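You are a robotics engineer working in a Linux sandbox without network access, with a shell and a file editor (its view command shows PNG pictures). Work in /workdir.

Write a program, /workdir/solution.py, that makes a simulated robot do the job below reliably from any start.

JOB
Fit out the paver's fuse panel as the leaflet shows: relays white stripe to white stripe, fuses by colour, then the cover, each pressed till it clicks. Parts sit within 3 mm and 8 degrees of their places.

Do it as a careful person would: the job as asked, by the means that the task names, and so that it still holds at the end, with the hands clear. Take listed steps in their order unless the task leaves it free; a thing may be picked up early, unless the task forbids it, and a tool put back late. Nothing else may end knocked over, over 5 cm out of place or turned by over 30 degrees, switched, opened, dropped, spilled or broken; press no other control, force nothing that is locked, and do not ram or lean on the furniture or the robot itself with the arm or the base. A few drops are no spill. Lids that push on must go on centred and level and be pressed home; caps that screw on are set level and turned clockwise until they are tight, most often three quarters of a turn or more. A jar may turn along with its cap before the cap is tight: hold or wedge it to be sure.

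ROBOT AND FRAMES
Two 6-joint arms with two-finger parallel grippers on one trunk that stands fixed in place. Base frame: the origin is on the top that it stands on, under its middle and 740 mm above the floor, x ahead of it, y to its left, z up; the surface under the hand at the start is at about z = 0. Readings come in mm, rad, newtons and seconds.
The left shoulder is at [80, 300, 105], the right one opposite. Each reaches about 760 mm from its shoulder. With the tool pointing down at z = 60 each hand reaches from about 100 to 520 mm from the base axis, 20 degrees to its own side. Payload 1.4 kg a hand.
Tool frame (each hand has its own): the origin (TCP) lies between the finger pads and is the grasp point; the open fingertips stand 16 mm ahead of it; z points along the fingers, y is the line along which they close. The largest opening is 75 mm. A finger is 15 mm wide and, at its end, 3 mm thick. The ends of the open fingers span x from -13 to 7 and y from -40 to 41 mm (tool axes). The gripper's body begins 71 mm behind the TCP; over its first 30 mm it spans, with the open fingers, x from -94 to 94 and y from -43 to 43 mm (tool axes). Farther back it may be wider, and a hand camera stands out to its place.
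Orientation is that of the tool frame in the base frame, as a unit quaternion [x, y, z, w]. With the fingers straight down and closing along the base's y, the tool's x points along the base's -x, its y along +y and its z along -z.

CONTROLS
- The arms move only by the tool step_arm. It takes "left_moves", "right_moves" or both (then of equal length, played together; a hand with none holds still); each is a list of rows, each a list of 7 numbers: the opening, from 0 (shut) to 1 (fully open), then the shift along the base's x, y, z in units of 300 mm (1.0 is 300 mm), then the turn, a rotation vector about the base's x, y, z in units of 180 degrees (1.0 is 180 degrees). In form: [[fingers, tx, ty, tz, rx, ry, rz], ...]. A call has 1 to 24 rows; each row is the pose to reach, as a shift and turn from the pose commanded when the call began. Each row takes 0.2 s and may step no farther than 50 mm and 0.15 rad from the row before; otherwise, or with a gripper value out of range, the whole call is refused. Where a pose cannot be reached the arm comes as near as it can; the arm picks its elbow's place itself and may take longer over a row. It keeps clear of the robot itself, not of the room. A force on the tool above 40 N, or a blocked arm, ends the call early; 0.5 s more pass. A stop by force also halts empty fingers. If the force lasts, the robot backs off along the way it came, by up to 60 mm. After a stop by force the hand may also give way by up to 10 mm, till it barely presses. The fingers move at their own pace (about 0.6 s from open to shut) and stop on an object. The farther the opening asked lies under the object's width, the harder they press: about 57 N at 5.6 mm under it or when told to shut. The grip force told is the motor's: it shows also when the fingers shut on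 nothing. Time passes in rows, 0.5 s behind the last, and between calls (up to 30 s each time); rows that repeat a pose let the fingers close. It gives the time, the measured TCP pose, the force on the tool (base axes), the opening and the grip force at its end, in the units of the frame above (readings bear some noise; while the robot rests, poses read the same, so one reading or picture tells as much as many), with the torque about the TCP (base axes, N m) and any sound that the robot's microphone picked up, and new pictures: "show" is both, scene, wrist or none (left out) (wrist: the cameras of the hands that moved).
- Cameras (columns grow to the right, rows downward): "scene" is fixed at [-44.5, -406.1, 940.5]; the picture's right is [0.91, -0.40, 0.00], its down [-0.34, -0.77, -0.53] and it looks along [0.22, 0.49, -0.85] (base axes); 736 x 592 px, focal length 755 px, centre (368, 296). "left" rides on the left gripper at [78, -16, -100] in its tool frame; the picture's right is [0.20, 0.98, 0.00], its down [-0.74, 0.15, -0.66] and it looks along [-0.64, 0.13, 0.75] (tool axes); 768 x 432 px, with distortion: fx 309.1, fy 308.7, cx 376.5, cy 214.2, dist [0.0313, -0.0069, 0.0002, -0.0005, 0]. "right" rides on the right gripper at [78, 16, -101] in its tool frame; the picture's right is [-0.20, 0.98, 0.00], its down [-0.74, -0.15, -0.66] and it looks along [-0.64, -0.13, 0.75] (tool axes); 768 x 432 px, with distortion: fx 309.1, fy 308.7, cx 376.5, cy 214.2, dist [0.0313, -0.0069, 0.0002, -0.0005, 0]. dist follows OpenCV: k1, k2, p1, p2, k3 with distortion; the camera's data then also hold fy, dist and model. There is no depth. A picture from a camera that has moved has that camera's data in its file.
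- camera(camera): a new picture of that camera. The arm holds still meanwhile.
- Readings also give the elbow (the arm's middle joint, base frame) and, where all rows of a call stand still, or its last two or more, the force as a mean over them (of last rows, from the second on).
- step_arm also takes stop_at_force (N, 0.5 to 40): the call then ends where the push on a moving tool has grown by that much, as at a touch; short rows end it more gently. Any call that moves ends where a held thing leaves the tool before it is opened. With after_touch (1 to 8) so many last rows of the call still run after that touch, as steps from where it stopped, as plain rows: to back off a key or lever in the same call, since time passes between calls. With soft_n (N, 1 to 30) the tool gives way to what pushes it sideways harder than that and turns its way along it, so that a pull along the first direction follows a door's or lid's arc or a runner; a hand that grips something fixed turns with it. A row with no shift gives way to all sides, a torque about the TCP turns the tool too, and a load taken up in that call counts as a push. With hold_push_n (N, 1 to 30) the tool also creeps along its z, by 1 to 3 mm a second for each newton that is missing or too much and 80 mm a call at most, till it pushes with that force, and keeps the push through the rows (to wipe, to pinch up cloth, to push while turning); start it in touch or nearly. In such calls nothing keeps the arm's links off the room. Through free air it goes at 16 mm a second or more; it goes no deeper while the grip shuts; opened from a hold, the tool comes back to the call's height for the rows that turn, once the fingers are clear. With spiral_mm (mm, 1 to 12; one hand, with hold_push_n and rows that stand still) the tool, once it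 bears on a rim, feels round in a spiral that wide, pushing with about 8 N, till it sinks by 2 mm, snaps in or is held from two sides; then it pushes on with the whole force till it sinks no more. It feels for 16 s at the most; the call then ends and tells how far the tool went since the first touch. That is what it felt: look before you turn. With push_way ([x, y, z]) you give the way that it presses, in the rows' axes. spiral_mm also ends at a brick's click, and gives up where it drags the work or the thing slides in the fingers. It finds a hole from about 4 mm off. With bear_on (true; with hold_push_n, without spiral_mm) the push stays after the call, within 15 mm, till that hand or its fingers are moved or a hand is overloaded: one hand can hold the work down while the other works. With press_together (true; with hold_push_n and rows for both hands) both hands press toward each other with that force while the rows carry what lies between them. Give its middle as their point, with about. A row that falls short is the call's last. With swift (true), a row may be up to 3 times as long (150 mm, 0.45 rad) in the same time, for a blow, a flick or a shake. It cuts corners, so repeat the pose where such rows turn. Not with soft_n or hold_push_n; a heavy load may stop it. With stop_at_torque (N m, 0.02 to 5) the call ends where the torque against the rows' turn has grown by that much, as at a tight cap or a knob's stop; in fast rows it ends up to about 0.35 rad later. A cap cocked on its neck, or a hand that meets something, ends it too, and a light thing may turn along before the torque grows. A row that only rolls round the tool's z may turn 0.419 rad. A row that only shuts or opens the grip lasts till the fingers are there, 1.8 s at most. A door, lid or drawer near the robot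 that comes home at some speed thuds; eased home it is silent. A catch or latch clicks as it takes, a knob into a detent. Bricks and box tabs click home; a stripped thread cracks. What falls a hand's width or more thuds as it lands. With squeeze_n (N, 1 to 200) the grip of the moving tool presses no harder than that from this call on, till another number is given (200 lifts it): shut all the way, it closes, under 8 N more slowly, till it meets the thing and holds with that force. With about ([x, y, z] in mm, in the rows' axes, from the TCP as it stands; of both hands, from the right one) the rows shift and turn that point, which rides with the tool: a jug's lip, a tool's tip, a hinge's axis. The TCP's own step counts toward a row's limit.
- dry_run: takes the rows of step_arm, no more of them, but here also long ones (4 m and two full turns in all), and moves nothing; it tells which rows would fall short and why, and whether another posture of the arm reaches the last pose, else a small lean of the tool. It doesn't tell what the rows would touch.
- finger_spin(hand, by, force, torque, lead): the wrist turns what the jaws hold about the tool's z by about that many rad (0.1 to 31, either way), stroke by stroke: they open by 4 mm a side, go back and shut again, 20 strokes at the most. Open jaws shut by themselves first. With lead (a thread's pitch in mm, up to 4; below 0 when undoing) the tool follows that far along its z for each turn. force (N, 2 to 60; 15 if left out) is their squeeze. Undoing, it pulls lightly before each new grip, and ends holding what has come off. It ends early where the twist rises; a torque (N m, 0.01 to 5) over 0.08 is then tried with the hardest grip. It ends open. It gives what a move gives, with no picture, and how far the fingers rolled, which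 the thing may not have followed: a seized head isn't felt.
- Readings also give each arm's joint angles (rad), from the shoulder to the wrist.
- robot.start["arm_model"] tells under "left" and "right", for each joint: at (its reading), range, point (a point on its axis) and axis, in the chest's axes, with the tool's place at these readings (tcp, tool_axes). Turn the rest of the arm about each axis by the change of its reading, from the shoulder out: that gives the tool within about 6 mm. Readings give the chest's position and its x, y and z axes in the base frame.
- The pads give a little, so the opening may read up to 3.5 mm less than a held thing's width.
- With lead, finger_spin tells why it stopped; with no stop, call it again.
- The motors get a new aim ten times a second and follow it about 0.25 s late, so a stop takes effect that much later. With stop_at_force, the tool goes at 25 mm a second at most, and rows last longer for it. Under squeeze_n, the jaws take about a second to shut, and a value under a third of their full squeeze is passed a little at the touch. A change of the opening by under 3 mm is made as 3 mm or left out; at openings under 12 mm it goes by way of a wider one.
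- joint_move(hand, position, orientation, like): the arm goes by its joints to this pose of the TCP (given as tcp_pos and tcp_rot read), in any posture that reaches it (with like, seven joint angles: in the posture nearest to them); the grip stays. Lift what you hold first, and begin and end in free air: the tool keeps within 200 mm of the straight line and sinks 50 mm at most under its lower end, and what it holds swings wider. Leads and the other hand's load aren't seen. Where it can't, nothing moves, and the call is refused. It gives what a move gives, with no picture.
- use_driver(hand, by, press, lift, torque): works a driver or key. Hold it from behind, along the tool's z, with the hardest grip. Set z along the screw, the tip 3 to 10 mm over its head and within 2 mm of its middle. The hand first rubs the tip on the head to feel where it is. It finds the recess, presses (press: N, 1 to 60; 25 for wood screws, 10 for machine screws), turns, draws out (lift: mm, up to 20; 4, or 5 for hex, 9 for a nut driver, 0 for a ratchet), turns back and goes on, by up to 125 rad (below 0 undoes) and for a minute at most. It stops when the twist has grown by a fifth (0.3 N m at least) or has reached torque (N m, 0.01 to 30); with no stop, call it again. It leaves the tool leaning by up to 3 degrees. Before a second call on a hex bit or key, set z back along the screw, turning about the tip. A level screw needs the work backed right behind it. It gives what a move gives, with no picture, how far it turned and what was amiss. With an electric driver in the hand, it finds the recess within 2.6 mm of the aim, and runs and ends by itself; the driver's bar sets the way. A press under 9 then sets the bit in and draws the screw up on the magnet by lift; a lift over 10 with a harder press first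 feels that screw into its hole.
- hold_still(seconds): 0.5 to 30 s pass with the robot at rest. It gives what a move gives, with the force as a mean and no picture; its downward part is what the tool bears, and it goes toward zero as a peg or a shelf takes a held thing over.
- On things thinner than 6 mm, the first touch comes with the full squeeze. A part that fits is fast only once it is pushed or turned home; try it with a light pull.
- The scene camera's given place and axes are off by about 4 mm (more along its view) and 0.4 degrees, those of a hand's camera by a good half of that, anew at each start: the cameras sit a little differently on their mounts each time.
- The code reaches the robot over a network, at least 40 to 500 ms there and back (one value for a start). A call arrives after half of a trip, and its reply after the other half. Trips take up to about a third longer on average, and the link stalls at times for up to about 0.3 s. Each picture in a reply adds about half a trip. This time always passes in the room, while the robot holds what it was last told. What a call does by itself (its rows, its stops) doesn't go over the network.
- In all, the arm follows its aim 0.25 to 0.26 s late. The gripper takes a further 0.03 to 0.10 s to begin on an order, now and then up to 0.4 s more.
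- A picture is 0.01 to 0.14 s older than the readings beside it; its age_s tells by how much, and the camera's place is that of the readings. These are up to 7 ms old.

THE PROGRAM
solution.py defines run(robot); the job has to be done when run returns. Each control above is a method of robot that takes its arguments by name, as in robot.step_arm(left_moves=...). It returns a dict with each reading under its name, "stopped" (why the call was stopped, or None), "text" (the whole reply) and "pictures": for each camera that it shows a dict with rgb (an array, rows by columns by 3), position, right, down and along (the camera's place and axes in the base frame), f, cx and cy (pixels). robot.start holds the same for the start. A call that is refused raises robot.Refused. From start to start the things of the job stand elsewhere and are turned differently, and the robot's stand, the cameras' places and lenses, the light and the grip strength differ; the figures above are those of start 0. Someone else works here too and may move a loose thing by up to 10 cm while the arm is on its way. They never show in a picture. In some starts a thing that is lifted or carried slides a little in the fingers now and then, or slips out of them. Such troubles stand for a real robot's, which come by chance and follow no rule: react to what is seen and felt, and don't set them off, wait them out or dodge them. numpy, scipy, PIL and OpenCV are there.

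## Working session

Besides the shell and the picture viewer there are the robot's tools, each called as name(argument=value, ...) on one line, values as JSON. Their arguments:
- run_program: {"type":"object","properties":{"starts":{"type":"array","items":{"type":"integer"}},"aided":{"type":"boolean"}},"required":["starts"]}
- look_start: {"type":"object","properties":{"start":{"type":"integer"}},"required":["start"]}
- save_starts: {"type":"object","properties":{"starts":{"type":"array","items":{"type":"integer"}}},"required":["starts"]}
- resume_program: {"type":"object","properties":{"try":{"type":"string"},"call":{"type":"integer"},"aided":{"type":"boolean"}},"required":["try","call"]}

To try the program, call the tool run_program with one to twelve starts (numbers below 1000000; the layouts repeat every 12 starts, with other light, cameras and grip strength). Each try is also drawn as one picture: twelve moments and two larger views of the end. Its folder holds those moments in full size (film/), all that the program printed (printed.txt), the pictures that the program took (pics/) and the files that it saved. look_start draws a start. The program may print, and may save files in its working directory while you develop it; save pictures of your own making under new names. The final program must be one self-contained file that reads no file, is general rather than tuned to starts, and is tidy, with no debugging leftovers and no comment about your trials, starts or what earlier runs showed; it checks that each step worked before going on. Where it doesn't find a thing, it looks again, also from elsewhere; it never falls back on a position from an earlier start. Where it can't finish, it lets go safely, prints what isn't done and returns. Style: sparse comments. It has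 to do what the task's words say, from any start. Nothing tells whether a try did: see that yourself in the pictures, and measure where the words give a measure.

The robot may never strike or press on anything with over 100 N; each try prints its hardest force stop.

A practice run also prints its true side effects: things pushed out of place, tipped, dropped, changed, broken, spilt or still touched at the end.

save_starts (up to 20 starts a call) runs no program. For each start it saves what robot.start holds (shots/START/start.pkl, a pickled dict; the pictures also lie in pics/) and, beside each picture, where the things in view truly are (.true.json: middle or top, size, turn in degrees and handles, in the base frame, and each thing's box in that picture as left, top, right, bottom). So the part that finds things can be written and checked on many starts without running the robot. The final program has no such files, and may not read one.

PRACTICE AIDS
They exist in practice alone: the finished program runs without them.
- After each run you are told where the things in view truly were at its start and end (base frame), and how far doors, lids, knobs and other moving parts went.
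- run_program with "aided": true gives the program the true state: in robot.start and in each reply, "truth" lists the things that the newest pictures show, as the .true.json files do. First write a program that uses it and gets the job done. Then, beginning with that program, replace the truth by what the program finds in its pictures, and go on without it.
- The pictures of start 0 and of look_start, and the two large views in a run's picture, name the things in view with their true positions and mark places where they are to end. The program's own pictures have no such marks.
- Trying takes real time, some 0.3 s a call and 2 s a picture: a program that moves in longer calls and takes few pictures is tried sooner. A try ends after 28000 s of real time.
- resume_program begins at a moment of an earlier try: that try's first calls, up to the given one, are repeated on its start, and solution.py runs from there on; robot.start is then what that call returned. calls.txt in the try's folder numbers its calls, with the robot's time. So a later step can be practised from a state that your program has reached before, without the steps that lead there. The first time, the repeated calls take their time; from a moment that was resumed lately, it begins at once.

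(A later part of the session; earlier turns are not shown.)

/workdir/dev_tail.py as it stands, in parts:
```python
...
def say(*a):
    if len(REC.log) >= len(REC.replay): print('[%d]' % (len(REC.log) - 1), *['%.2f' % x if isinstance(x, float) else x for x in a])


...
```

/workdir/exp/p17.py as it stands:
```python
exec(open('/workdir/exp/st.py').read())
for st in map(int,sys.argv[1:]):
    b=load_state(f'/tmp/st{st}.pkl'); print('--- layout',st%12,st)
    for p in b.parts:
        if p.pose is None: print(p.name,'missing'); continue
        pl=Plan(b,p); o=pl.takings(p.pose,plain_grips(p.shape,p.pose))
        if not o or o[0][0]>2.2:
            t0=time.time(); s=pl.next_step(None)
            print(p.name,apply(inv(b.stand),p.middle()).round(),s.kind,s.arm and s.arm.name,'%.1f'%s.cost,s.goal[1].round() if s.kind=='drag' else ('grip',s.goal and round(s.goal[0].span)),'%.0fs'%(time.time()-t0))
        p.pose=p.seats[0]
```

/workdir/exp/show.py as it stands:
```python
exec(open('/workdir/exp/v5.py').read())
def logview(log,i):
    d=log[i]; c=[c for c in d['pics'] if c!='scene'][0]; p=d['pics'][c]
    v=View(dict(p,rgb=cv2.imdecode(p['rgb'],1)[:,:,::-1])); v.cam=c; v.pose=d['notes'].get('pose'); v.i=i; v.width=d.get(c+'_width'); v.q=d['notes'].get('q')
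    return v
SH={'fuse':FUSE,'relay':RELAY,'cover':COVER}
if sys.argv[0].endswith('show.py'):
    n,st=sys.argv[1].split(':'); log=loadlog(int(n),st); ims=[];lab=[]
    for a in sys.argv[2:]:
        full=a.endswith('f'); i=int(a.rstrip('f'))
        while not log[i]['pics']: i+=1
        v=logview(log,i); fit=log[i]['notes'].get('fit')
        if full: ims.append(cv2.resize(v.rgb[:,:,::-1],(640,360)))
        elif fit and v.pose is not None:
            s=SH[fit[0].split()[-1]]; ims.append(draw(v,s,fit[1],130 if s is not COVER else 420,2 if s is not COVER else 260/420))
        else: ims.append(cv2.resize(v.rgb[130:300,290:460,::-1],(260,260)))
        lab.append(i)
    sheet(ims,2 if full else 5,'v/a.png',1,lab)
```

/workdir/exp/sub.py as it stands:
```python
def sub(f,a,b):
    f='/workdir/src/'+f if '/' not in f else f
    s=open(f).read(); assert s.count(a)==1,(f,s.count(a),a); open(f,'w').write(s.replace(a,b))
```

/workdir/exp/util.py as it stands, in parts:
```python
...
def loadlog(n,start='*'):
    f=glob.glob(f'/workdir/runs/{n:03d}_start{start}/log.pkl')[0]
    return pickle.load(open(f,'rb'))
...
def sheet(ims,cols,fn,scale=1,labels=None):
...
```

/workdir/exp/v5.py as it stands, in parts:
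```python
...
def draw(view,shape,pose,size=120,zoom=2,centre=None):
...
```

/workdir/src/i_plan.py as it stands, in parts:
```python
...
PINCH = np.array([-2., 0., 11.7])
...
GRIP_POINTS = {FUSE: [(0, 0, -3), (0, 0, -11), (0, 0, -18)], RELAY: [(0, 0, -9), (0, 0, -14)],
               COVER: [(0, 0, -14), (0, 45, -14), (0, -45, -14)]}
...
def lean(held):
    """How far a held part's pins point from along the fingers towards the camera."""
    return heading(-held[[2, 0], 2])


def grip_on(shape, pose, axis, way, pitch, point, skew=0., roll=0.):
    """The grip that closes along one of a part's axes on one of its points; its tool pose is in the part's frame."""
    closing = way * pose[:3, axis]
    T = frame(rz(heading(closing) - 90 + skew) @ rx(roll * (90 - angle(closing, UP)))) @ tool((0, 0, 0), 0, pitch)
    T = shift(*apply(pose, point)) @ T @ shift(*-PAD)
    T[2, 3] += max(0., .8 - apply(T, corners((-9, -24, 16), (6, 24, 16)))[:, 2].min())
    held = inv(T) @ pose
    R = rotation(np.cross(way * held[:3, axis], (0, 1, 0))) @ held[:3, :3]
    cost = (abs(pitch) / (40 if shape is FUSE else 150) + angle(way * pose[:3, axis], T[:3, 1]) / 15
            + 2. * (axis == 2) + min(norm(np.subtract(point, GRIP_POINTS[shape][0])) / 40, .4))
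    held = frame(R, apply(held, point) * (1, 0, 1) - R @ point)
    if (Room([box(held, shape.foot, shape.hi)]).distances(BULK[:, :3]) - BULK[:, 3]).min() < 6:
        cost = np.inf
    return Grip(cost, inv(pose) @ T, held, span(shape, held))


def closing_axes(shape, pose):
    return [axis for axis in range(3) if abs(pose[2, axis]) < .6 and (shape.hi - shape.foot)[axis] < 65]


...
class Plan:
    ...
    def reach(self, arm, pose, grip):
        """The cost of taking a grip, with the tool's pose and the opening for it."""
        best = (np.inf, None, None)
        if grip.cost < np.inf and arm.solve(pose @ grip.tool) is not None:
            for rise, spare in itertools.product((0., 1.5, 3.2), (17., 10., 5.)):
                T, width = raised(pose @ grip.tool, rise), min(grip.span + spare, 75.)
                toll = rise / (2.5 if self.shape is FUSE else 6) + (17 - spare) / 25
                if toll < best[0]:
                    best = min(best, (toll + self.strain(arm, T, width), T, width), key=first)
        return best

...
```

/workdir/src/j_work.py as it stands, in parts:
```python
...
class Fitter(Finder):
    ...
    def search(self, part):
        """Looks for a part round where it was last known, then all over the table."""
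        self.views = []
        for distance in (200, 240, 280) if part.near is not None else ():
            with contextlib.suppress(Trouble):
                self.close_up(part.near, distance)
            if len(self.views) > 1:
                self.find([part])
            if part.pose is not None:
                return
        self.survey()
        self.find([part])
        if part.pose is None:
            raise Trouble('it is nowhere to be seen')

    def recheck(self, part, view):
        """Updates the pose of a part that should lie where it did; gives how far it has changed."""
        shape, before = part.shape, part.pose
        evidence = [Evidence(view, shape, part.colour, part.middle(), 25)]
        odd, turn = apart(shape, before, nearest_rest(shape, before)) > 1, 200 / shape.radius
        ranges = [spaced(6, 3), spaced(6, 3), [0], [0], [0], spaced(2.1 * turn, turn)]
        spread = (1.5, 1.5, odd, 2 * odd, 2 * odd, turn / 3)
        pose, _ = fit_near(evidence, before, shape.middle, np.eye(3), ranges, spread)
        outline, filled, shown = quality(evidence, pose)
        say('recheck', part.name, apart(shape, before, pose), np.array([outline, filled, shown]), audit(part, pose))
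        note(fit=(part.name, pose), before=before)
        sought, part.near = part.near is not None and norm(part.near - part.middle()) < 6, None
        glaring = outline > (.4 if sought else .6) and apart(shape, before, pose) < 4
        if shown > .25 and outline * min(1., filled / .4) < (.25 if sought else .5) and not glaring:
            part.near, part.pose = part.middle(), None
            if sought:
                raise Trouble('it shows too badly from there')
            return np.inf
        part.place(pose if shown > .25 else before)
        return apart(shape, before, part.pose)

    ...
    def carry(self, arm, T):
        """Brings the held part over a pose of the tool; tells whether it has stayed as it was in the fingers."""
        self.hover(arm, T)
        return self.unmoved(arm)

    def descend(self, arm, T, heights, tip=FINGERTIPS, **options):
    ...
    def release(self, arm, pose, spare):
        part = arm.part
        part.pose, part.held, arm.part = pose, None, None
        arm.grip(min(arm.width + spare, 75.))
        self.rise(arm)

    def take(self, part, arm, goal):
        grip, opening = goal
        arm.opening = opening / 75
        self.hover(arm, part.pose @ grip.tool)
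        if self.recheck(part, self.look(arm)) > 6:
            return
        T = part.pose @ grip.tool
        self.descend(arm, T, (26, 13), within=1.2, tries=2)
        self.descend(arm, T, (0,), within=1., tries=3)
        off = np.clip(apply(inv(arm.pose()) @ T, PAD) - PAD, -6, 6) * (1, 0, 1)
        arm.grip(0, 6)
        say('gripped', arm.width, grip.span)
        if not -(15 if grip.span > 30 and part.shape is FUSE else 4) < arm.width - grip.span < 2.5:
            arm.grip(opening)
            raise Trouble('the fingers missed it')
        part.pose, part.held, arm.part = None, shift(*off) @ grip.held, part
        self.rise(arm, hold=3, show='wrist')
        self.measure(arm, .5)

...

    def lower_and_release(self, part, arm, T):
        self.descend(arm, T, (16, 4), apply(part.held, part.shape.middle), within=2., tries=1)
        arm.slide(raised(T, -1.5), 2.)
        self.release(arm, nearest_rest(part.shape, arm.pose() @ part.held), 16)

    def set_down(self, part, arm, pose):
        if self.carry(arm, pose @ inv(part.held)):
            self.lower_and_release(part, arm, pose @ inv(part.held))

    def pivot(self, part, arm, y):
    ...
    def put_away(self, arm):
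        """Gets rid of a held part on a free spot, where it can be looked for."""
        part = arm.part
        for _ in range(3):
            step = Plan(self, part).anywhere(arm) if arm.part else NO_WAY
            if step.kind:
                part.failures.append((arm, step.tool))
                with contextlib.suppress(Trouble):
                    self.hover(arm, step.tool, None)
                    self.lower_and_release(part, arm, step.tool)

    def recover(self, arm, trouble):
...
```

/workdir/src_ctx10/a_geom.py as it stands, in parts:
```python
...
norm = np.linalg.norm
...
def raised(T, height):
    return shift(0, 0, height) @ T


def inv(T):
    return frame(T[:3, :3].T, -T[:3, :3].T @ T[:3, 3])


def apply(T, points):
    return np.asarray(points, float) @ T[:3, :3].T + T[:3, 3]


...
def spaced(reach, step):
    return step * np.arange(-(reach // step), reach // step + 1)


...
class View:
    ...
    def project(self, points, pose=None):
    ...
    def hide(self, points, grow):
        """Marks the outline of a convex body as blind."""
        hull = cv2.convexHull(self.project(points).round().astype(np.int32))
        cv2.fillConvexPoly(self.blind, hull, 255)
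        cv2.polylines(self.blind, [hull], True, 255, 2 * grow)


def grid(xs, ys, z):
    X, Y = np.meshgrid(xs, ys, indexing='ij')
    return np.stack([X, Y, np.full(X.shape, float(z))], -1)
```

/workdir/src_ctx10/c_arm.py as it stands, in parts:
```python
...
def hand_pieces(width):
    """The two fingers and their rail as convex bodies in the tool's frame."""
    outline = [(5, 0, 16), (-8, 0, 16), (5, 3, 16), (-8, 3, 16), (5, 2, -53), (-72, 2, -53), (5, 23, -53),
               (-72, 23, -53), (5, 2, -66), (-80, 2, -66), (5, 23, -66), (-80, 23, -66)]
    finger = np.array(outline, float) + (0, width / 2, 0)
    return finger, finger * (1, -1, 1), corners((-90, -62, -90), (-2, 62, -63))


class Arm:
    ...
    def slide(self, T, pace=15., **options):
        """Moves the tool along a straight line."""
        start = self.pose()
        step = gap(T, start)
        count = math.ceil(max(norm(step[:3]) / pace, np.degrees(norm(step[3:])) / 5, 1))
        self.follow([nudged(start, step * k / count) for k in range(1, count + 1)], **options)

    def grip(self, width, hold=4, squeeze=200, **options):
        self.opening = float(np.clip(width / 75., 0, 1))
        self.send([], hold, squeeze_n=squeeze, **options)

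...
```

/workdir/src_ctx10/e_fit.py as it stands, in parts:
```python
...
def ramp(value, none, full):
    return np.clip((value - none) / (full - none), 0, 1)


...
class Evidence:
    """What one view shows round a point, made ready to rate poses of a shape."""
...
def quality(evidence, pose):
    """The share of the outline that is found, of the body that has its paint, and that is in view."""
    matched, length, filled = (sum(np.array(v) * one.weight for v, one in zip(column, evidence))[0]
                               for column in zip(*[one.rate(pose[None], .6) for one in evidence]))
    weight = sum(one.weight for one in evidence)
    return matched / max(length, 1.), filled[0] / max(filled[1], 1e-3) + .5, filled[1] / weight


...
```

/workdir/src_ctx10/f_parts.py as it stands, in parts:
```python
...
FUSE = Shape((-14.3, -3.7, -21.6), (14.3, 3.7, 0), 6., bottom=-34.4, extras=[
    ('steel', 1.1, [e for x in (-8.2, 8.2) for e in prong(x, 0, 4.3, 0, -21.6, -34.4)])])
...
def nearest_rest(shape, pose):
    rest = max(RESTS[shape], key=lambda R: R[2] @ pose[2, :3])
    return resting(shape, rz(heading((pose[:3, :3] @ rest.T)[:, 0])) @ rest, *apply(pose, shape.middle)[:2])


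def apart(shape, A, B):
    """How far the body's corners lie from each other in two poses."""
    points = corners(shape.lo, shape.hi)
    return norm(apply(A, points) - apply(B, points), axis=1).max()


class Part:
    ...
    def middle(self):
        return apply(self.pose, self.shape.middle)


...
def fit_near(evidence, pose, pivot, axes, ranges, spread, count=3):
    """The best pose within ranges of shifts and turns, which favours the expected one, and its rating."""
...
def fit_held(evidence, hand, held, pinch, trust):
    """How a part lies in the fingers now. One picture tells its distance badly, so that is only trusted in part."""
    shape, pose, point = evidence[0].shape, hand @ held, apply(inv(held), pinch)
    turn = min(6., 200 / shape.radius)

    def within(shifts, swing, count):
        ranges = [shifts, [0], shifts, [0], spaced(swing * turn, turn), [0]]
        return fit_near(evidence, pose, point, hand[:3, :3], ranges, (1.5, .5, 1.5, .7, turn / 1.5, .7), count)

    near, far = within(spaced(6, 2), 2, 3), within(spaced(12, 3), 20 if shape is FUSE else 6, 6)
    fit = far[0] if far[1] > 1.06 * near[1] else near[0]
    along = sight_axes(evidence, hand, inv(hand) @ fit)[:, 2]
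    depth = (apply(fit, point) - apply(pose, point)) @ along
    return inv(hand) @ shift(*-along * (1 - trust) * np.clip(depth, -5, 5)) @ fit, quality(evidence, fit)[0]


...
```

```bash
cd /workdir && F='way round|  try|sight|reset'; echo ---140; sed -n '/== cover take/,$p' runs/027_start140/say.txt | grep -vE "$F" | cut -c1-150; echo ---141; sed -n '/== orange fuse/,/== yellow/p' runs/027_start141/say.txt | grep -vE "$F|push" | cut -c1-150; echo ---134;  sed -n '/== orange fuse/,/== yellow/p' runs/027_start134/say.txt | grep -vE "$F|push" | cut -c1-150 | head -60
```

```text
---140
[719] == cover take left 0.32 [-88. 304.  32.] tilt 0 t=1122
[725] recheck cover 4.61 [1.27 0.66 0.64] 
[727]   down 26 [ 0.46  0.42  0.15  0.22  0.02 -0.09]
[728]   down 13 [ 0.61  0.07 -1.9   0.07  0.44  0.18]
[730]   down 0 [ 0.09 -0.23  0.91 -0.05 -0.2   0.03]
[731] gripped 58.60 58.60
[732] measure cover 1.06 lean -0 [-1.   0.1 -2.6] 1.26 
[732] == cover insert left 0.29 [-0.  1. 61.] tilt 1 t=1141
[738] track cover 1.21 lean -0 [-0.6  0.1 -2.1] 1.29 
[740]   down 26.00 [ 0.02  0.03 -1.84  0.34 -0.16  0.  ]
[742]   down 13.00 [-0.55 -0.27 -0.15 -0.01  0.09 -0.02]
[743] track cover 1.06 lean -0 [ 0.2  0.1 -2.2] 1.23 
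[749]   down 10.50 [ 0.48  0.17 -1.05  0.05 -0.07  0.16]
[751]   push 4 [-0.51 -1.14  4.92 -0.12  0.24 -0.08] None
[752]   push 9 [-2.02 -2.36  2.43  0.02  0.29 -0.31] None
[753]   push 13 [-1.79 -2.3   2.02  0.    0.27 -0.27] None
[754]   push 17 [-2.24 -1.77  1.24  0.13  0.39 -0.3 ] None
[755]   push 21 [-3.13 -0.63 -0.12  0.25  0.59 -0.18] None
[756]   push 25 [-4.09 -1.47 -0.81  0.37  0.7  -0.34] None
[757]   push 29 [-3.98 -0.92 -4.    0.45  0.86 -0.18] None
[758] inserted False 4.92 [-0.51 -1.33  3.15 -0.29 -0.11 -0.12]
[764]   down 11.00 [ 0.3   0.47  0.42  0.16 -0.08  0.06]
[766]   push 4 [-0.96 -1.7   3.53 -0.06 -0.2  -0.06] None
[767]   push 9 [-0.89 -1.61  3.28 -0.06 -0.2  -0.03] None
[768]   push 14 [-1.13 -1.79  2.57 -0.01 -0.09 -0.04] None
[769]   push 19 [-2.79 -1.14  0.99  0.17  0.25 -0.08] None
[770]   push 23 [-2.59 -1.07  0.35  0.21  0.29  0.01] None
[771]   push 27 [-3.14 -0.49 -3.3   0.7   0.67 -0.01] None
[772]   push 30 [-2.97 -0.53 -3.64  0.68  0.65 -0.04] None
[773] pressed False [ 0.65  0.19  3.58 -0.   -0.01  0.  ]
cover: it did not click
[774] == cover take left 3.09 [-0.  1. 63.] tilt 0 t=1196
[778] recheck cover 5.04 [1.13 0.65 0.64] 
[780]   down 26 [-0.49  0.43  1.17 -0.25  0.31  0.26]
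[781]   down 13 [ 0.32 -0.26  0.04 -0.34  0.17  0.34]
[784]   down 0 [ 0.33  0.08 -1.86  0.06  0.37 -0.07]
[785] gripped 58.30 58.60
[786] measure cover 1.38 lean -0 [-0.5  0.2 -5.6] 1.21 
[786] == cover insert left 1.48 [-0.  1. 58.] tilt 1 t=1211
[790] track cover 1.48 lean -0 [-1.6  0.  -5.8] 1.22 
[792]   down 26.00 [-0.63  0.98  0.18  0.13  0.12 -0.08]
[793]   down 13.00 [-0.6  -0.21 -2.5   0.24  0.1  -0.16]
[794] track cover 1.26 lean -0 [-1.1  0.1 -5.6] 1.19 
[796]   down 10.50 [-0.19 -0.44 -0.65 -0.07  0.07  0.1 ]
[798]   push 4 [-1.38 -0.13  0.72  0.45  0.26 -0.26] None
[799]   push 9 [-1.4  -0.08 -0.24  0.37  0.3  -0.19] None
[800]   push 13 [-1.56  0.21 -2.1   0.4   0.48 -0.26] snap
[801] inserted True 0.72 [-0.44  0.5  -0.62  0.37  0.18 -0.28]
The panel is fitted out.
---141
[355] == orange fuse take right 5.43 [ -78. -111.   21.] tilt 22 t=356
[365] recheck orange fuse 1.90 [0.84 1.   1.  ] 
[367]   down 26 [-0.41  0.41 -0.36  0.13 -0.02 -0.02]
[368]   down 13 [-0.3  -0.63 -0.64 -0.18  0.13 -0.11]
[372]   down 0 [ 1.44  0.74  2.66  0.23 -0.65  0.09]
[373] gripped 8.00 28.60
orange fuse: the fingers missed it
[375] == orange fuse drag right 7.14 [-78. -73.  31.] tilt 4 t=571
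[379] recheck orange fuse 11.40 [0.15 0.43 1.  ] 
[385]   fit orange fuse [ -75.13 -113.15   14.35] [-0.78  0.63  0.01] 2 0.74 0.92
[385] == orange fuse drag right 2.66 [-67. -86.  42.] tilt 1 t=606
[391] recheck orange fuse 3.53 [0.88 0.96 1.  ] 
[393]   down 20 [ 0.53  0.84  0.95  0.55 -0.01 -0.12]
[394]   down 6 [ 0.95  0.02 -2.05 -0.03  0.05 -0.04]
[396]   dragged [-11.47 -41.63  -6.47  -0.    -0.    -0.  ] [-10.87 -40.49   0.  ] [3.8, 5.4, 0.3]
[401]   fit orange fuse [ -77.63 -126.96   12.17] [-0.71  0.67  0.21] 2 0.82 0.90
[401] == orange fuse take left 4.22 [ -80. -119.   26.] tilt 26 t=548
[411] recheck orange fuse 0.72 [0.97 0.94 1.  ] 
[414]   down 26 [ 0.46 -0.16 -2.89  0.41 -0.22 -0.04]
[415]   down 13 [-0.37  0.83 -0.74  0.39  0.09  0.05]
[417]   down 0 [-0.27  0.13  0.51 -0.29  0.14  0.04]
[418] gripped 8.00 28.60
orange fuse: the fingers missed it
[420] == orange fuse take right 3.01 [ -80. -119.   27.] tilt 22 t=650
[430] recheck orange fuse 13.20 [0.73 0.69 1.  ] 
[430] == orange fuse take right 2.64 [ -75. -132.   27.] tilt 24 t=697
[434] recheck orange fuse 1.04 [0.62 0.31 1.  ] 
[436]   down 26 [ 0.3   0.47 -1.26 -0.09 -0.21  0.08]
[437]   down 13 [-0.71 -0.6  -0.92 -0.19  0.08  0.06]
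[438]   down 0 [-0.31 -0.43 -0.16 -0.07  0.02  0.06]
[439] gripped 0.00 28.60
orange fuse: the fingers missed it
[441] == yellow fuse take right 0.49 [-199.    3.   17.] tilt 0 t=716
[811] == orange fuse take left 4.48 [ -75. -133.   25.] tilt 25 t=1164
[821] recheck orange fuse 16.80 [0.58 0.94 1.  ] 
[821] == orange fuse take left 4.04 [ -81. -146.   26.] tilt 33 t=1298
[825] recheck orange fuse 6.89 [0.61 0.92 1.  ] 
[825] == orange fuse take right 3.96 [ -79. -149.   23.] tilt 15 t=1287
[835] recheck orange fuse 3.71 [0.75 0.97 1.  ] 
[837]   down 26 [ 0.3  -0.36  0.07  0.13 -0.15 -0.33]
[839]   down 13 [-0.6   0.23 -0.63  0.01  0.27 -0.04]
[843]   down 0 [-0.95 -0.84  4.39 -0.04 -0.23  0.  ]
[844] gripped 0.00 28.60
orange fuse: the fingers missed it
[846] == orange fuse take left 3.96 [ -81. -149.   25.] tilt 26 t=1322
[856] recheck orange fuse 9.82 [0.29 0.49 1.  ] 
[866]   fit orange fuse [ -80.73 -173.51    4.1 ] [-0.99  0.11  0.  ] 2 0.79 0.92
[866] == orange fuse take right 2.78 [ -82. -173.   17.] tilt 0 t=1393
[870] recheck orange fuse 0.89 [0.59 0.9  1.  ] 
[872]   down 26 [-0.51 -0.46 -1.5  -0.12  0.21  0.1 ]
[874]   down 13 [-1.14 -0.38 -0.57 -0.44  0.31 -0.02]
[878]   down 0 [-4.11 -2.39  1.76 -0.42  0.96  0.24]
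[879] gripped 28.30 28.60
[880] measure orange fuse 6.07 lean -89 [ 1.  -0.5 16.4] 0.91 
[880] == orange fuse set_down right 2.20 [-116.    2.   23.] tilt 2 t=1413
[884] track orange fuse 0.36 lean -89 [ 1.1 -0.3 16.7] 0.83 
[885]   down 16 [-0.59 -1.4  -0.57 -0.1  -0.   -0.01]
[887]   down 4 [-0.16 -1.99 -1.39 -0.31  0.27 -0.11]
[890] == orange fuse take left 0.57 [-116.    3.   17.] tilt 0 t=1387
[900] recheck orange fuse 2.64 [0.95 0.95 1.  ] 
[902]   down 26 [ 0.05  0.75 -1.94  0.37  0.37  0.15]
[905]   down 13 [-0.28  1.03 -1.97  0.32  0.06 -0.07]
[909]   down 0 [-0.45 -0.47  0.04 -0.03 -0.09 -0.01]
[910] gripped 28.00 28.60
[911] measure orange fuse 3.74 lean 83 [-4.   0.  13.5] 0.88 
[911] == orange fuse pivot left 0.50 [47. 25. 56.] tilt 41 t=1463
[917] track orange fuse 0.64 lean 84 [-4.4 -0.  13.5] 0.64 
[920]   down 12 [ 0.46  1.84 -0.5   0.03 -0.32  0.17]
[923]   down 0 [-0.46  0.9  -1.5   0.19 -0.08 -0.05]
[925]   pivoted [-1.89 -1.83 -1.26 -0.43 -1.99  0.17] 4.20
[927] measure orange fuse 3.60 lean 5 [-4.   0.3 12.8] 0.93 
[927] == orange fuse insert left 0.52 [ -0. -10.  70.] tilt 5 t=1489
[931] track orange fuse 0.50 lean 4 [-3.6  0.3 12.8] 0.75 
[932]   down 30.40 [ 0.67  1.16 -0.97 -0.08 -0.05  0.09]
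[933]   down 17.40 [ 1.01 -0.23  1.84  0.04 -0.06  0.22]
[934] track orange fuse 0.28 lean 4 [-3.6  0.3 12.9] 0.56 
[940]   down 14.90 [-0.15  0.06 -1.24  0.21  0.    0.03]
[948] inserted True 7.74 [-1.22 -0.55 -2.09  0.5   0.08 -0.32]
[952]   look over grey relay 0.54 1.00
[952]   look over brown relay 0.70 0.59
[952]   look over grey relay 0.48 1.00
[952]   look over orange fuse 0.32 0.68
[952]   look over yellow fuse 0.30 0.98
[952]   look over green fuse 0.35 0.74
[954]   look over blue fuse 0.63 0.71
[954]   look over green fuse 0.43 0.73
[962]   look over red fuse 0.75 0.79
[962] == cover take left 2.29 [124. 312.  32.] tilt 0 t=1537
[972] recheck cover 3.24 [1.32 0.69 0.64] 
[974]   down 26 [-0.18  0.73 -0.61 -0.09  0.09 -0.36]
[976]   down 13 [ 0.59 -0.5  -0.72 -0.05 -0.12 -0.08]
[978]   down 0 [ 0.29 -0.23 -1.18  0.05  0.03 -0.09]
[979] gripped 58.40 58.60
[980] measure cover 1.29 lean 0 [-1.7  0.  -5.3] 1.19 
[980] == cover insert left 0.53 [ 0.  2. 59.] tilt 1 t=1571
[986] track cover 0.96 lean 0 [-1.2  0.1 -4.9] 1.15 
[989]   down 26.00 [ 0.98 -1.38  0.8  -0.55  0.02 -0.07]
[990]   down 13.00 [-0.05 -0.38 -1.5  -0.16  0.09 -0.04]
[991] track cover 0.55 lean -0 [-0.9  0.1 -4.9] 1.11 
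[993]   down 10.50 [-0.18  0.11  0.07  0.08 -0.3   0.09]
[998] inserted True 0.96 [-0.07  1.35 -1.02  0.04  0.71 -0.11]
The panel is fitted out.
---134
[452] == orange fuse take left 0.20 [-114. -156.   46.] tilt 0 t=692
[456] recheck orange fuse 0.50 [0.78 0.44 1.  ] 
[459]   down 26 [-1.89 -1.52  2.69 -0.49 -0.17 -0.28]
[461]   down 13 [-1.18  0.64 -0.08  0.01 -0.09 -0.08]
[463]   down 0 [ 0.55 -0.29 -0.08 -0.07 -0.13  0.07]
[464] gripped 8.20 7.40
[465] measure orange fuse 29.20 lean 93 [-9.1  0.6 14.6] 0.31 
orange fuse: it has slipped
[474]   down 16 [-0.08 -0.18 -0.56 -0.07  0.11  0.19]
[475]   down 4 [-0.03 -0.32 -0.93 -0.02  0.08  0.11]
[478] == orange fuse take left 1.27 [-48. 224.  18.] tilt 15 t=731
[482] recheck orange fuse 20.09 [0.83 0.79 1.  ] 
[482] == orange fuse take left 2.36 [-51. 241.  17.] tilt 0 t=736
[488] recheck orange fuse 1.94 [0.94 0.94 1.  ] 
[489]   down 26 [-0.71 -0.49 -1.07  0.17  0.12  0.16]
[491]   down 13 [ 0.76  0.04 -0.87  0.19 -0.21 -0.1 ]
[493]   down 0 [-0.67  0.44 -0.42  0.11  0.28 -0.29]
[494] gripped 27.70 28.60
[495] measure orange fuse 0.85 lean -87 [ 9.7  0.1 11.8] 0.99 
[495] == orange fuse set_down left 2.15 [-111.   11.   18.] tilt 3 t=756
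[499] track orange fuse 0.65 lean -85 [ 9.9  0.3 11.7] 0.83 
[500]   down 16 [ 0.56 -1.36  1.15  0.01  0.38  0.17]
[501]   down 4 [ 0.39 -0.65 -0.12  0.    0.34  0.23]
[504] == orange fuse take right 0.52 [-115.   14.   17.] tilt 0 t=435
[514] recheck orange fuse 2.30 [1.02 1.   1.  ] 
[517]   down 26 [ 1.1   0.54 -2.6   0.02  0.21 -0.12]
[519]   down 13 [0.49 0.53 1.16 0.39 0.18 0.03]
[520]   down 0 [ 0.07  0.23  1.34  0.4   0.02 -0.05]
[521] gripped 28.10 28.60
[522] measure orange fuse 1.43 lean 88 [-3.4 -0.4 14.6] 0.90 
[522] == orange fuse pivot right 0.51 [  46. -100.   56.] tilt 46 t=802
[526] track orange fuse 0.26 lean 89 [-3.6 -0.3 14.6] 0.72 
[528]   down 12 [ 0.26  1.4   1.3   0.31 -0.43  0.01]
[529]   down 0 [-1.12 -0.83 -0.66 -0.15  0.31  0.12]
[531]   pivoted [-0.38  0.61  3.29  1.12 -2.32 -0.41] 4.00
[533] measure orange fuse 1.42 lean 13 [-3.9 -0.1 13.9] 0.84 
[533] == orange fuse insert right 0.17 [  0. -22.  71.] tilt 13 t=824
[537] track orange fuse 0.46 lean 13 [-3.8 -0.4 13.8] 0.72 
[538]   down 30.40 [-0.78  0.3   1.89  0.02  0.02  0.14]
[539]   down 17.40 [ 0.43 -0.29  0.55 -0.09  0.14 -0.  ]
[540] track orange fuse 0.28 lean 13 [-3.7 -0.2 13.9] 0.70 
[542]   down 14.90 [ 0.32  0.19 -0.25 -0.09  0.05 -0.12]
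[548] inserted True 7.73 [-1.36  0.53 -1.52 -0.38  0.41  0.15]
[550] == yellow fuse take right 5.26 [ -78. -115.   17.] tilt 1 t=847
```

```bash
cd /workdir && python exp/show.py 27:134 456f 465f && cp v/a.png v/b1.png && python exp/show.py 27:140 738f 743f 778f 786f && cp v/a.png v/b2.png && python exp/show.py 27:141 365 379 391 411 430 434 821 825 835 856 && cp v/a.png v/b3.png && python -c "
import cv2,numpy as np
a=[cv2.imread('/workdir/v/b%d.png'%i) for i in (1,2)]
cv2.imwrite('/workdir/v/a.png',np.vstack(a))"
```

```text
(no output)
```

View /workdir/v/a.png

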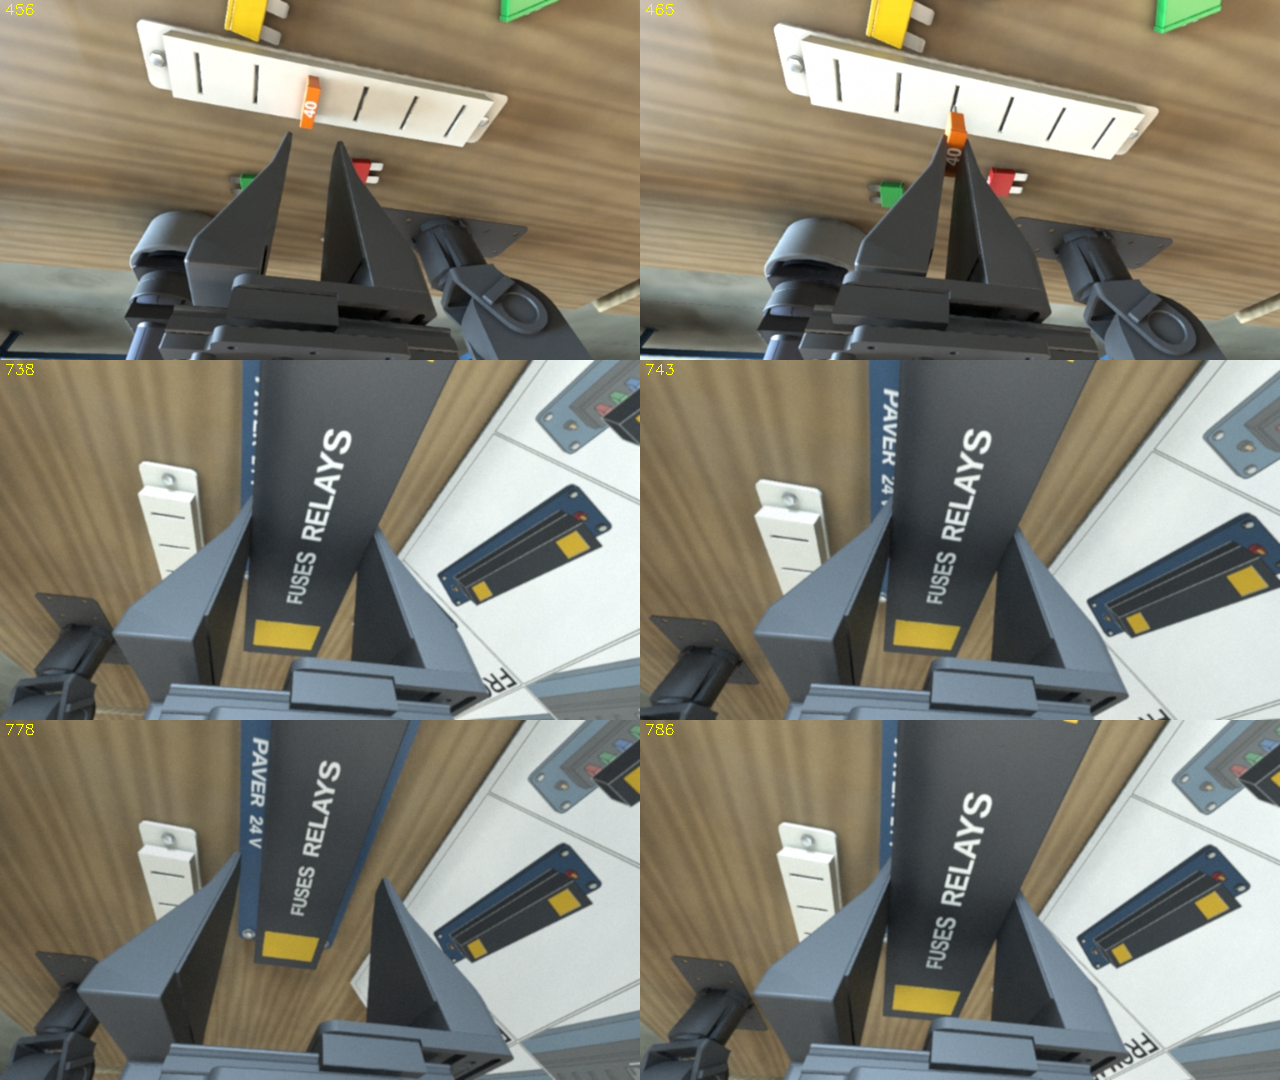

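View /workdir/v/b3.png

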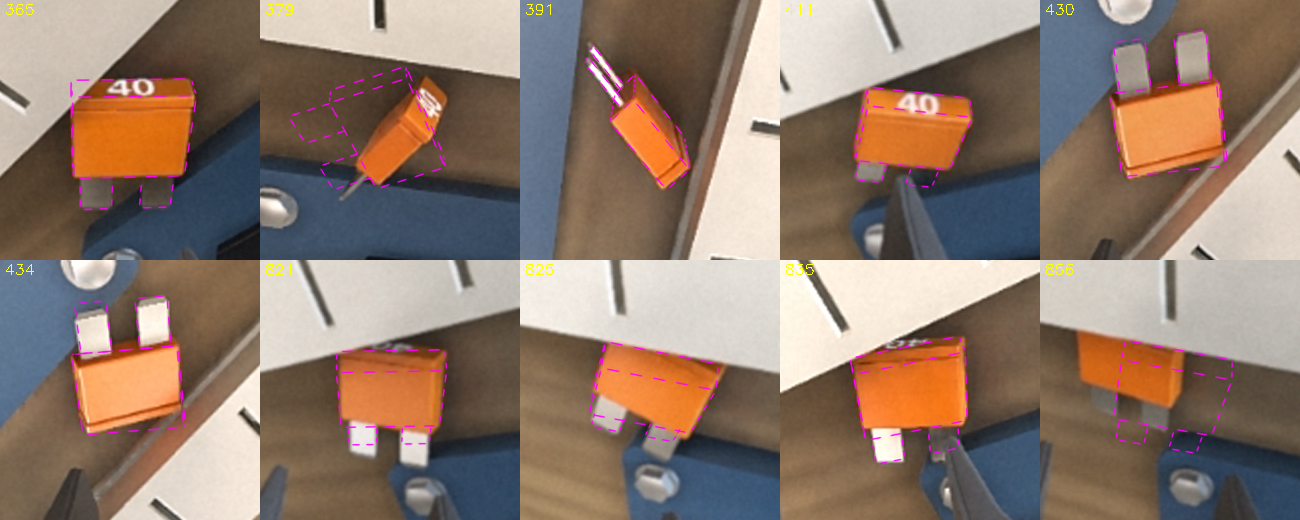

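```bash
cd /workdir && for f in runs/0{20,21,24,25,27}_*/say.txt; do awk -v f=$f '/gripped .* 7.40/{on=1; printf "%s %s |", substr(f,6,12), $3} on&&/(measure|track)/{printf " %s %s lean %s q %s |", $2, $5, $7, $NF ~ /^[0-9.]+$/ ? $NF : "?"; } on&&/(inserted|slipped|missed)/{print " " $2,$3,$4; on=0}' $f; done | cut -c1-220; grep -hE "measure|track" runs/0{24,25,27}_*/say.txt | awk '{q=$NF; k=$2" "($3=="cover"?"cover":$4); print k,q}' | sort | python -c "
import sys,collections,numpy as np
d=collections.defaultdict(list)
for l in sys.stdin:
    a=l.split(); d[a[0],a[1]].append(float(a[2]))
for k,v in d.items(): print(k,len(v),np.sort(v)[:8],np.median(v))"
```

```text
021_start62/ 7.90 | measure 1.22 lean -2 q ? | track 0.37 lean -2 q ? | track 0.22 lean -2 q ? | inserted True 8.22
024_start98/ 7.90 | measure 0.89 lean -2 q 0.48 | track 0.43 lean -1 q 0.57 | track 0.28 lean -1 q 0.57 | inserted True 8.50
025_start122 7.80 | measure 3.80 lean -1 q 0.71 | track 0.41 lean 0 q 0.73 | track 0.27 lean 1 q 0.73 | inserted True 7.81
027_start134 8.20 | measure 29.20 lean 93 q 0.31 | fuse: it hasTraceback (most recent call last):
  File "<string>", line 5, in <module>
    a=l.split(); d[a[0],a[1]].append(float(a[2]))
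                                     ~~~~~^^^^^^
ValueError: could not convert string to float: 'one'
```

```bash
cd /workdir && grep -hE "^\[[0-9]+\] (measure|track)" runs/0{24,25,27}_*/say.txt | awk '{q=$NF; k=$2" "($3=="cover"?"cover":$4); print k,q}' | sort | python -c "
import sys,collections,numpy as np
d=collections.defaultdict(list)
for l in sys.stdin:
    a=l.split(); d[a[0],a[1]].append(float(a[2]))
for k,v in d.items(): print(k,len(v),np.sort(v)[:8],np.median(v))"
for f in runs/0{24,25,27}_start{96,120,132,100,136,107,131,143,98,122,134}/say.txt; do [ -f $f ] && grep -H -A12 -E "== (blue|green|orange) fuse take .* (3[5-9]|4[0-9]|5[0-9])\.\] tilt" $f | grep -E "==|gripped|measure" | head -3 | cut -c6-140; done
cat > exp/h9.py <<'EOF'
exec(open('/workdir/exp/show.py').read().split("if sys.argv[0]")[0])
ims=[]
for n,st,i in ((27,134,465),(25,122,None),(24,98,None)):
    log=loadlog(n,st)
    if i is None:
        import re; t=open(f'/workdir/runs/{n:03d}_start{st}/say.txt').read(); i=int(re.search(r'\[(\d+)\] gripped \S+ 7.40',t).group(1))+1
    v=logview(log,i); N=log[i]['notes']; hand,held=N['hand'],N['before']
    v.hide(apply(hand,hand_pieces(0)[2]),2)
    ev=[Evidence(v,FUSE,'orange',apply(hand@held,FUSE.middle),40)]
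    pose=hand@held; point=apply(inv(held),PINCH)
    def within(shifts,swing,count):
        return fit_near(ev,pose,point,hand[:3,:3],[shifts,[0],shifts,[0],spaced(swing*6,6),[0]],(1.5,.5,1.5,.7,4,.7),count)
    for f in (within(spaced(6,2),2,3),within(spaced(12,3),20,6)):
        print(st,'%.0f'%f[1],np.array(quality(ev,f[0])),lean(inv(hand)@f[0])); ims.append(draw(v,FUSE,f[0],100,3,v.project(apply(pose,FUSE.middle))))
sheet(ims,4,'v/a.png',1,list(range(len(ims))))
EOF
python exp/h9.py
```

```text
('measure', 'cover') 48 [0.64 0.64 0.65 0.68 0.76 0.77 0.82 0.92] 1.09
('measure', 'fuse') 427 [0.31 0.48 0.64 0.66 0.69 0.7  0.71 0.71] 0.91
('measure', 'relay') 264 [0.5  0.53 0.56 0.58 0.58 0.58 0.59 0.59] 0.82
('track', 'cover') 79 [0.63 0.66 0.66 0.67 0.69 0.7  0.71 0.71] 1.04
('track', 'fuse') 606 [0.46 0.47 0.47 0.52 0.54 0.54 0.56 0.56] 0.74
('track', 'relay') 384 [0.45 0.48 0.51 0.51 0.52 0.53 0.55 0.56] 0.865
024_start96/say.txt:[531] == blue fuse take left 0.50 [-131. -285.   45.] tilt 15 t=1002
024_start96/say.txt-[540] gripped 28.00 28.60
024_start96/say.txt-[541] measure blue fuse 1.39 lean 16 [-2.   0.3  8.5] 0.96 
024_start100/say.txt:[851] == green fuse take left 0.01 [-115. -117.   46.] tilt 0 t=1356
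024_start100/say.txt-[862] gripped 28.10 28.60
024_start100/say.txt-[863] measure green fuse 1.07 lean 0 [-0.3  0.1  7.7] 0.83 
024_start107/say.txt:[660] == green fuse take right 0.42 [-115. -119.   46.] tilt 0 t=1082
024_start107/say.txt-[668] gripped 28.20 28.60
024_start107/say.txt-[669] measure green fuse 2.02 lean 0 [-2.4 -0.3  7.6] 0.70 
024_start98/say.txt:[555] == orange fuse take left 0.31 [-114. -156.   46.] tilt 0 t=1068
024_start98/say.txt-[566] gripped 7.90 7.40
024_start98/say.txt-[567] measure orange fuse 0.89 lean -2 [-1.1  0.6  8.8] 0.48 
025_start120/say.txt:[539] == blue fuse take left 0.48 [-131. -285.   44.] tilt 15 t=890
025_start120/say.txt-[548] gripped 28.00 28.60
025_start120/say.txt-[549] measure blue fuse 1.10 lean 14 [-1.2  0.2  8. ] 0.76 
025_start131/say.txt:[662] == green fuse take right 0.42 [-115. -119.   45.] tilt 0 t=987
025_start131/say.txt-[673] gripped 28.30 28.60
025_start131/say.txt-[674] measure green fuse 1.60 lean 0 [-2.   0.   4.1] 0.69 
025_start122/say.txt:[399] == orange fuse take left 0.15 [-114. -156.   46.] tilt 0 t=696
025_start122/say.txt-[410] gripped 7.80 7.40
025_start122/say.txt-[411] measure orange fuse 3.80 lean -1 [-2.4  0.9 11.1] 0.71 
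027_start132/say.txt:[566] == blue fuse take left 0.51 [-131. -285.   45.] tilt 15 t=838
027_start132/say.txt-[577] gripped 27.90 28.60
027_start132/say.txt-[578] measure blue fuse 0.80 lean 17 [-1.   0.1  8.3] 0.73 
027_start136/say.txt:[820] == green fuse take left 0.05 [-115. -117.   47.] tilt 0 t=1375
027_start136/say.txt-[828] gripped 28.10 28.60
027_start136/say.txt-[829] measure green fuse 1.51 lean 0 [-2.2  0.4  8. ] 0.82 
027_start143/say.txt:[680] == green fuse take right 0.40 [-115. -119.   47.] tilt 0 t=1144
027_start143/say.txt-[690] gripped 28.10 28.60
027_start143/say.txt-[691] measure green fuse 1.07 lean -2 [-2.2 -0.   8.1] 0.72 
027_start134/say.txt:[452] == orange fuse take left 0.20 [-114. -156.   46.] tilt 0 t=692
027_start134/say.txt-[464] gripped 8.20 7.40
027_start134/say.txt-[465] measure orange fuse 29.20 lean 93 [-9.1  0.6 14.6] 0.31 
  way round 94.06 [94. 94. 64.]
  way round 103.39 [103. 103.  97.]
134 77 [0.47 0.61 1.  ] -0.7215414840170664
134 82 [0.31 0.73 1.  ] 92.75512226148095
  way round 133.32 [133. 133.  97.]
  way round 122.26 [122. 122.  82.]
122 117 [0.71 0.63 1.  ] -0.587718016402876
122 106 [0.65 0.62 1.  ] -0.45941394669411517
  way round 97.31 [97. 97. 74.]
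  way round 110.09 [110. 110.  77.]
98 87 [0.48 0.62 1.  ] -1.810521842949147
98 91 [0.48 0.67 1.  ] -87.21910646588523
```

View /workdir/v/a.png

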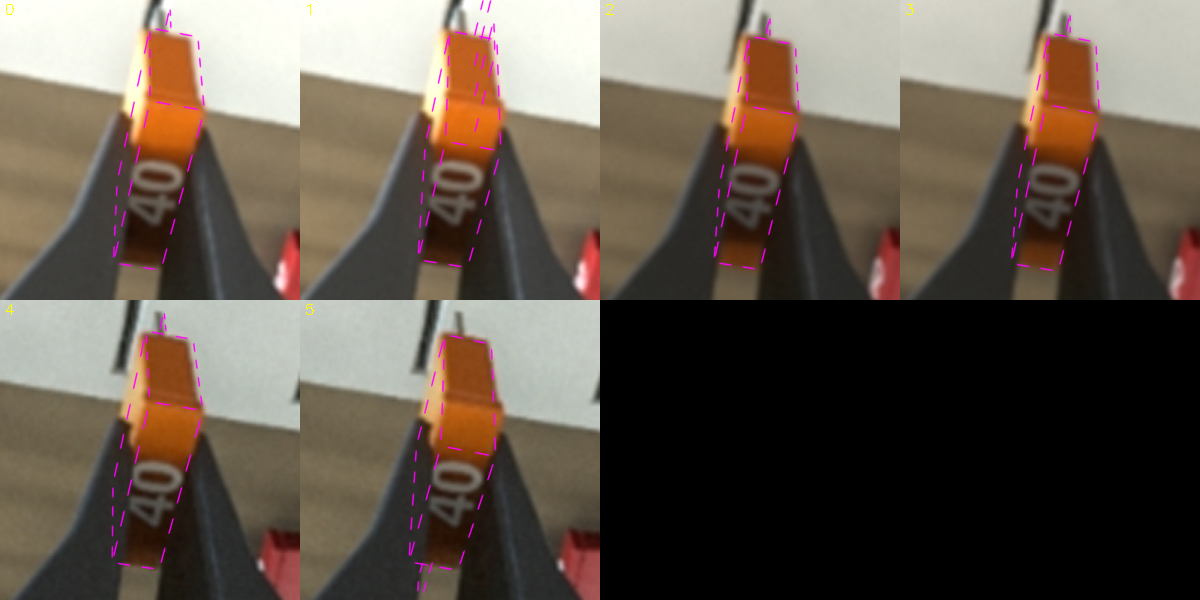

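```bash
cd /workdir && cat > /tmp/e6.py <<'EOF'
exec(open('/workdir/exp/sub.py').read())
sub('src/i_plan.py','''            + 2. * (axis == 2) + min(norm(np.subtract(point, GRIP_POINTS[shape][0])) / 40, .4))
''','''            + (0, shape is FUSE, 2)[axis] + min(norm(np.subtract(point, GRIP_POINTS[shape][0])) / 40, .4))
''')
sub('src/i_plan.py','''def closing_axes(shape, pose):
''','''def shallowness(shape, pose, T, width):
    """The cost of catching a flat fuse by its upper rim only, which makes it roll over in the fingers."""
    if shape is not FUSE or abs(pose[2, 1]) < .7:
        return 0.
    tips = apply(inv(pose) @ T, grid((-8, 5), (-width / 2, width / 2), 16))
    return 2.5 * ramp((-np.sign(pose[2, 1]) * tips[..., 1]).max(0).min(), 2.5, -1.5)


def closing_axes(shape, pose):
''')
sub('src/i_plan.py','''toll = rise / (2.5 if self.shape is FUSE else 6) + (17 - spare) / 25''','''toll = rise / 6 + (17 - spare) / 25 + shallowness(self.shape, pose, T, grip.span)''')
sub('src/f_parts.py','''far[1] > 1.06 * near[1] else''','''far[1] > 1.05 * near[1] + 12 else''')
sub('src/j_work.py','''        glaring = outline > (.4 if sought else .6) and apart(shape, before, pose) < 4
        if shown > .25 and outline * min(1., filled / .4) < (.25 if sought else .5) and not glaring:
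''','''        change = apart(shape, before, pose)
        painted = outline * min(1., filled / .4) > (.25 if sought else .5) and not (odd and change > 6)
        glaring = outline > (.4 if sought else .6) and change < 4
        if shown > .25 and not painted and not glaring:
''')
sub('src/j_work.py','''        if not -(15 if grip.span > 30 and part.shape is FUSE else 4) < arm.width - grip.span < 2.5:
            arm.grip(opening)
''','''        rolled = part.shape is FUSE and abs(arm.width - 2 * FUSE.half[1]) < 1.3
        if not rolled and not -(15 if grip.span > 30 and part.shape is FUSE else 4) < arm.width - grip.span < 2.5:
            part.near, part.pose = part.middle(), None
            arm.grip(opening)
''')
sub('src/j_work.py','''    def lower_and_release(self, part, arm, T):
        self.descend(arm, T, (16, 4), apply(part.held, part.shape.middle), within=2., tries=1)
        arm.slide(raised(T, -1.5), 2.)
        self.release(arm, nearest_rest(part.shape, arm.pose() @ part.held), 16)

    def set_down(self, part, arm, pose):
        if self.carry(arm, pose @ inv(part.held)):
            self.lower_and_release(part, arm, pose @ inv(part.held))
''','''    def lower(self, part, arm, T):
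        self.descend(arm, T, (16, 4), apply(part.held, part.shape.middle), within=2., tries=1)
        arm.slide(raised(T, -1.5), 2.)

    def set_down(self, part, arm, pose):
        if self.carry(arm, pose @ inv(part.held)):
            self.lower(part, arm, pose @ inv(part.held))
            self.release(arm, nearest_rest(part.shape, arm.pose() @ part.held), 16)
''')
sub('src/j_work.py','''        """Gets rid of a held part on a free spot, where it can be looked for."""''','''        """Gets rid of a held part on a free spot, where it can be looked for; it may meet the table early."""''')
sub('src/j_work.py','''                    self.lower_and_release(part, arm, step.tool)
''','''                    with contextlib.suppress(Trouble):
                        self.lower(part, arm, step.tool)
                    part.near = apply(arm.pose() @ part.held, part.shape.middle)
                    self.release(arm, None, 16)
''')
EOF
python /tmp/e6.py; sed -n '/def recheck/,/def held_evidence/p;/def put_away/,/def work_on/p' src/j_work.py; export OMP_NUM_THREADS=1 OPENBLAS_NUM_THREADS=1; (python exp/p17.py 58 59 60 61 62 63 > /tmp/b1.txt & python exp/p17.py 64 65 66 67 68 69 > /tmp/b2.txt; wait); cat /tmp/b1.txt /tmp/b2.txt
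```

```text
    def recheck(self, part, view):
        """Updates the pose of a part that should lie where it did; gives how far it has changed."""
        shape, before = part.shape, part.pose
        evidence = [Evidence(view, shape, part.colour, part.middle(), 25)]
        odd, turn = apart(shape, before, nearest_rest(shape, before)) > 1, 200 / shape.radius
        ranges = [spaced(6, 3), spaced(6, 3), [0], [0], [0], spaced(2.1 * turn, turn)]
        spread = (1.5, 1.5, odd, 2 * odd, 2 * odd, turn / 3)
        pose, _ = fit_near(evidence, before, shape.middle, np.eye(3), ranges, spread)
        outline, filled, shown = quality(evidence, pose)
        say('recheck', part.name, apart(shape, before, pose), np.array([outline, filled, shown]), audit(part, pose))
        note(fit=(part.name, pose), before=before)
        sought, part.near = part.near is not None and norm(part.near - part.middle()) < 6, None
        change = apart(shape, before, pose)
        painted = outline * min(1., filled / .4) > (.25 if sought else .5) and not (odd and change > 6)
        glaring = outline > (.4 if sought else .6) and change < 4
        if shown > .25 and not painted and not glaring:
            part.near, part.pose = part.middle(), None
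            if sought:
                raise Trouble('it shows too badly from there')
            return np.inf
        part.place(pose if shown > .25 else before)
        return apart(shape, before, part.pose)

    def held_evidence(self, arm):
    def put_away(self, arm):
        """Gets rid of a held part on a free spot, where it can be looked for; it may meet the table early."""
        part = arm.part
        for _ in range(3):
            step = Plan(self, part).anywhere(arm) if arm.part else NO_WAY
            if step.kind:
                part.failures.append((arm, step.tool))
                with contextlib.suppress(Trouble):
                    self.hover(arm, step.tool, None)
                    with contextlib.suppress(Trouble):
                        self.lower(part, arm, step.tool)
                    part.near = apply(arm.pose() @ part.held, part.shape.middle)
                    self.release(arm, None, 16)

    def recover(self, arm, trouble):
        """Finds out whether a hand still has its part, and gets it into free air."""
        part = arm.part
        if part:
            with contextlib.suppress(Trouble):
                arm.grip(0)
            if arm.width < 3.5:
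                part.near, part.held, arm.part = arm.pose()[:3, 3] * (1, 1, 0), None, None
        if arm.pose()[2, 3] < 100:
            with contextlib.suppress(Trouble):
                self.rise(arm)
        if arm.part and 'slipped' in str(trouble):
            self.put_away(arm)

    def work_on(self, part):
--- layout 10 58
--- layout 11 59
green fuse [ 137. -249.    4.] drag right 0.7 [ 0. 55.  0.] 10s
red fuse [ 135. -364.    4.] drag right 0.1 [ 48. -28.   0.] 8s
--- layout 0 60
green fuse [173.  78.   4.] drag left 0.0 [-55.   0.   0.] 13s
red fuse [ 127. -192.    4.] drag right 0.0 [55.  0.  0.] 12s
--- layout 1 61
brown relay [76. 50. 14.] take left 6.3 ('grip', 28) 6s
red fuse [ 176. -274.    4.] take right 4.6 ('grip', 29) 6s
--- layout 2 62
yellow fuse [256. -58.   4.] take right 5.2 ('grip', 34) 5s
blue fuse [  23. -180.    4.] drag left 1.8 [28. 48.  0.] 11s
--- layout 3 63
blue fuse [ 94. 165.   4.] drag right 0.0 [28. 48.  0.] 13s
green fuse [268. 117.   4.] take left 4.9 ('grip', 34) 6s
--- layout 4 64
brown relay [118. 199.  14.] drag left 0.0 [55.  0.  0.] 12s
yellow fuse [61. 88.  4.] drag right 0.0 [55.  0.  0.] 17s
green fuse [ 84. -42.   4.] drag left 0.0 [53. 14.  0.] 14s
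--- layout 5 65
green fuse [ 395. -363.    3.] drag right 0.3 [-53.  14.   0.] 6s
--- layout 6 66
grey relay [148. 219.  14.] take right 6.0 ('grip', 28) 8s
orange fuse [68. 65.  4.] drag right 0.0 [39. 39.  0.] 12s
yellow fuse [258.  69.   4.] take left 5.6 ('grip', 34) 7s
green fuse [ 65. -55.   4.] take left 5.8 ('grip', 34) 7s
--- layout 7 67
--- layout 8 68
green fuse [256. -46.   8.] take left 6.8 ('grip', 34) 10s
--- layout 9 69
orange fuse [ 255. -113.    8.] take left 6.0 ('grip', 29) 8s
green fuse [ 67. -66.   4.] drag left 0.0 [53. 14.  0.] 14s
```

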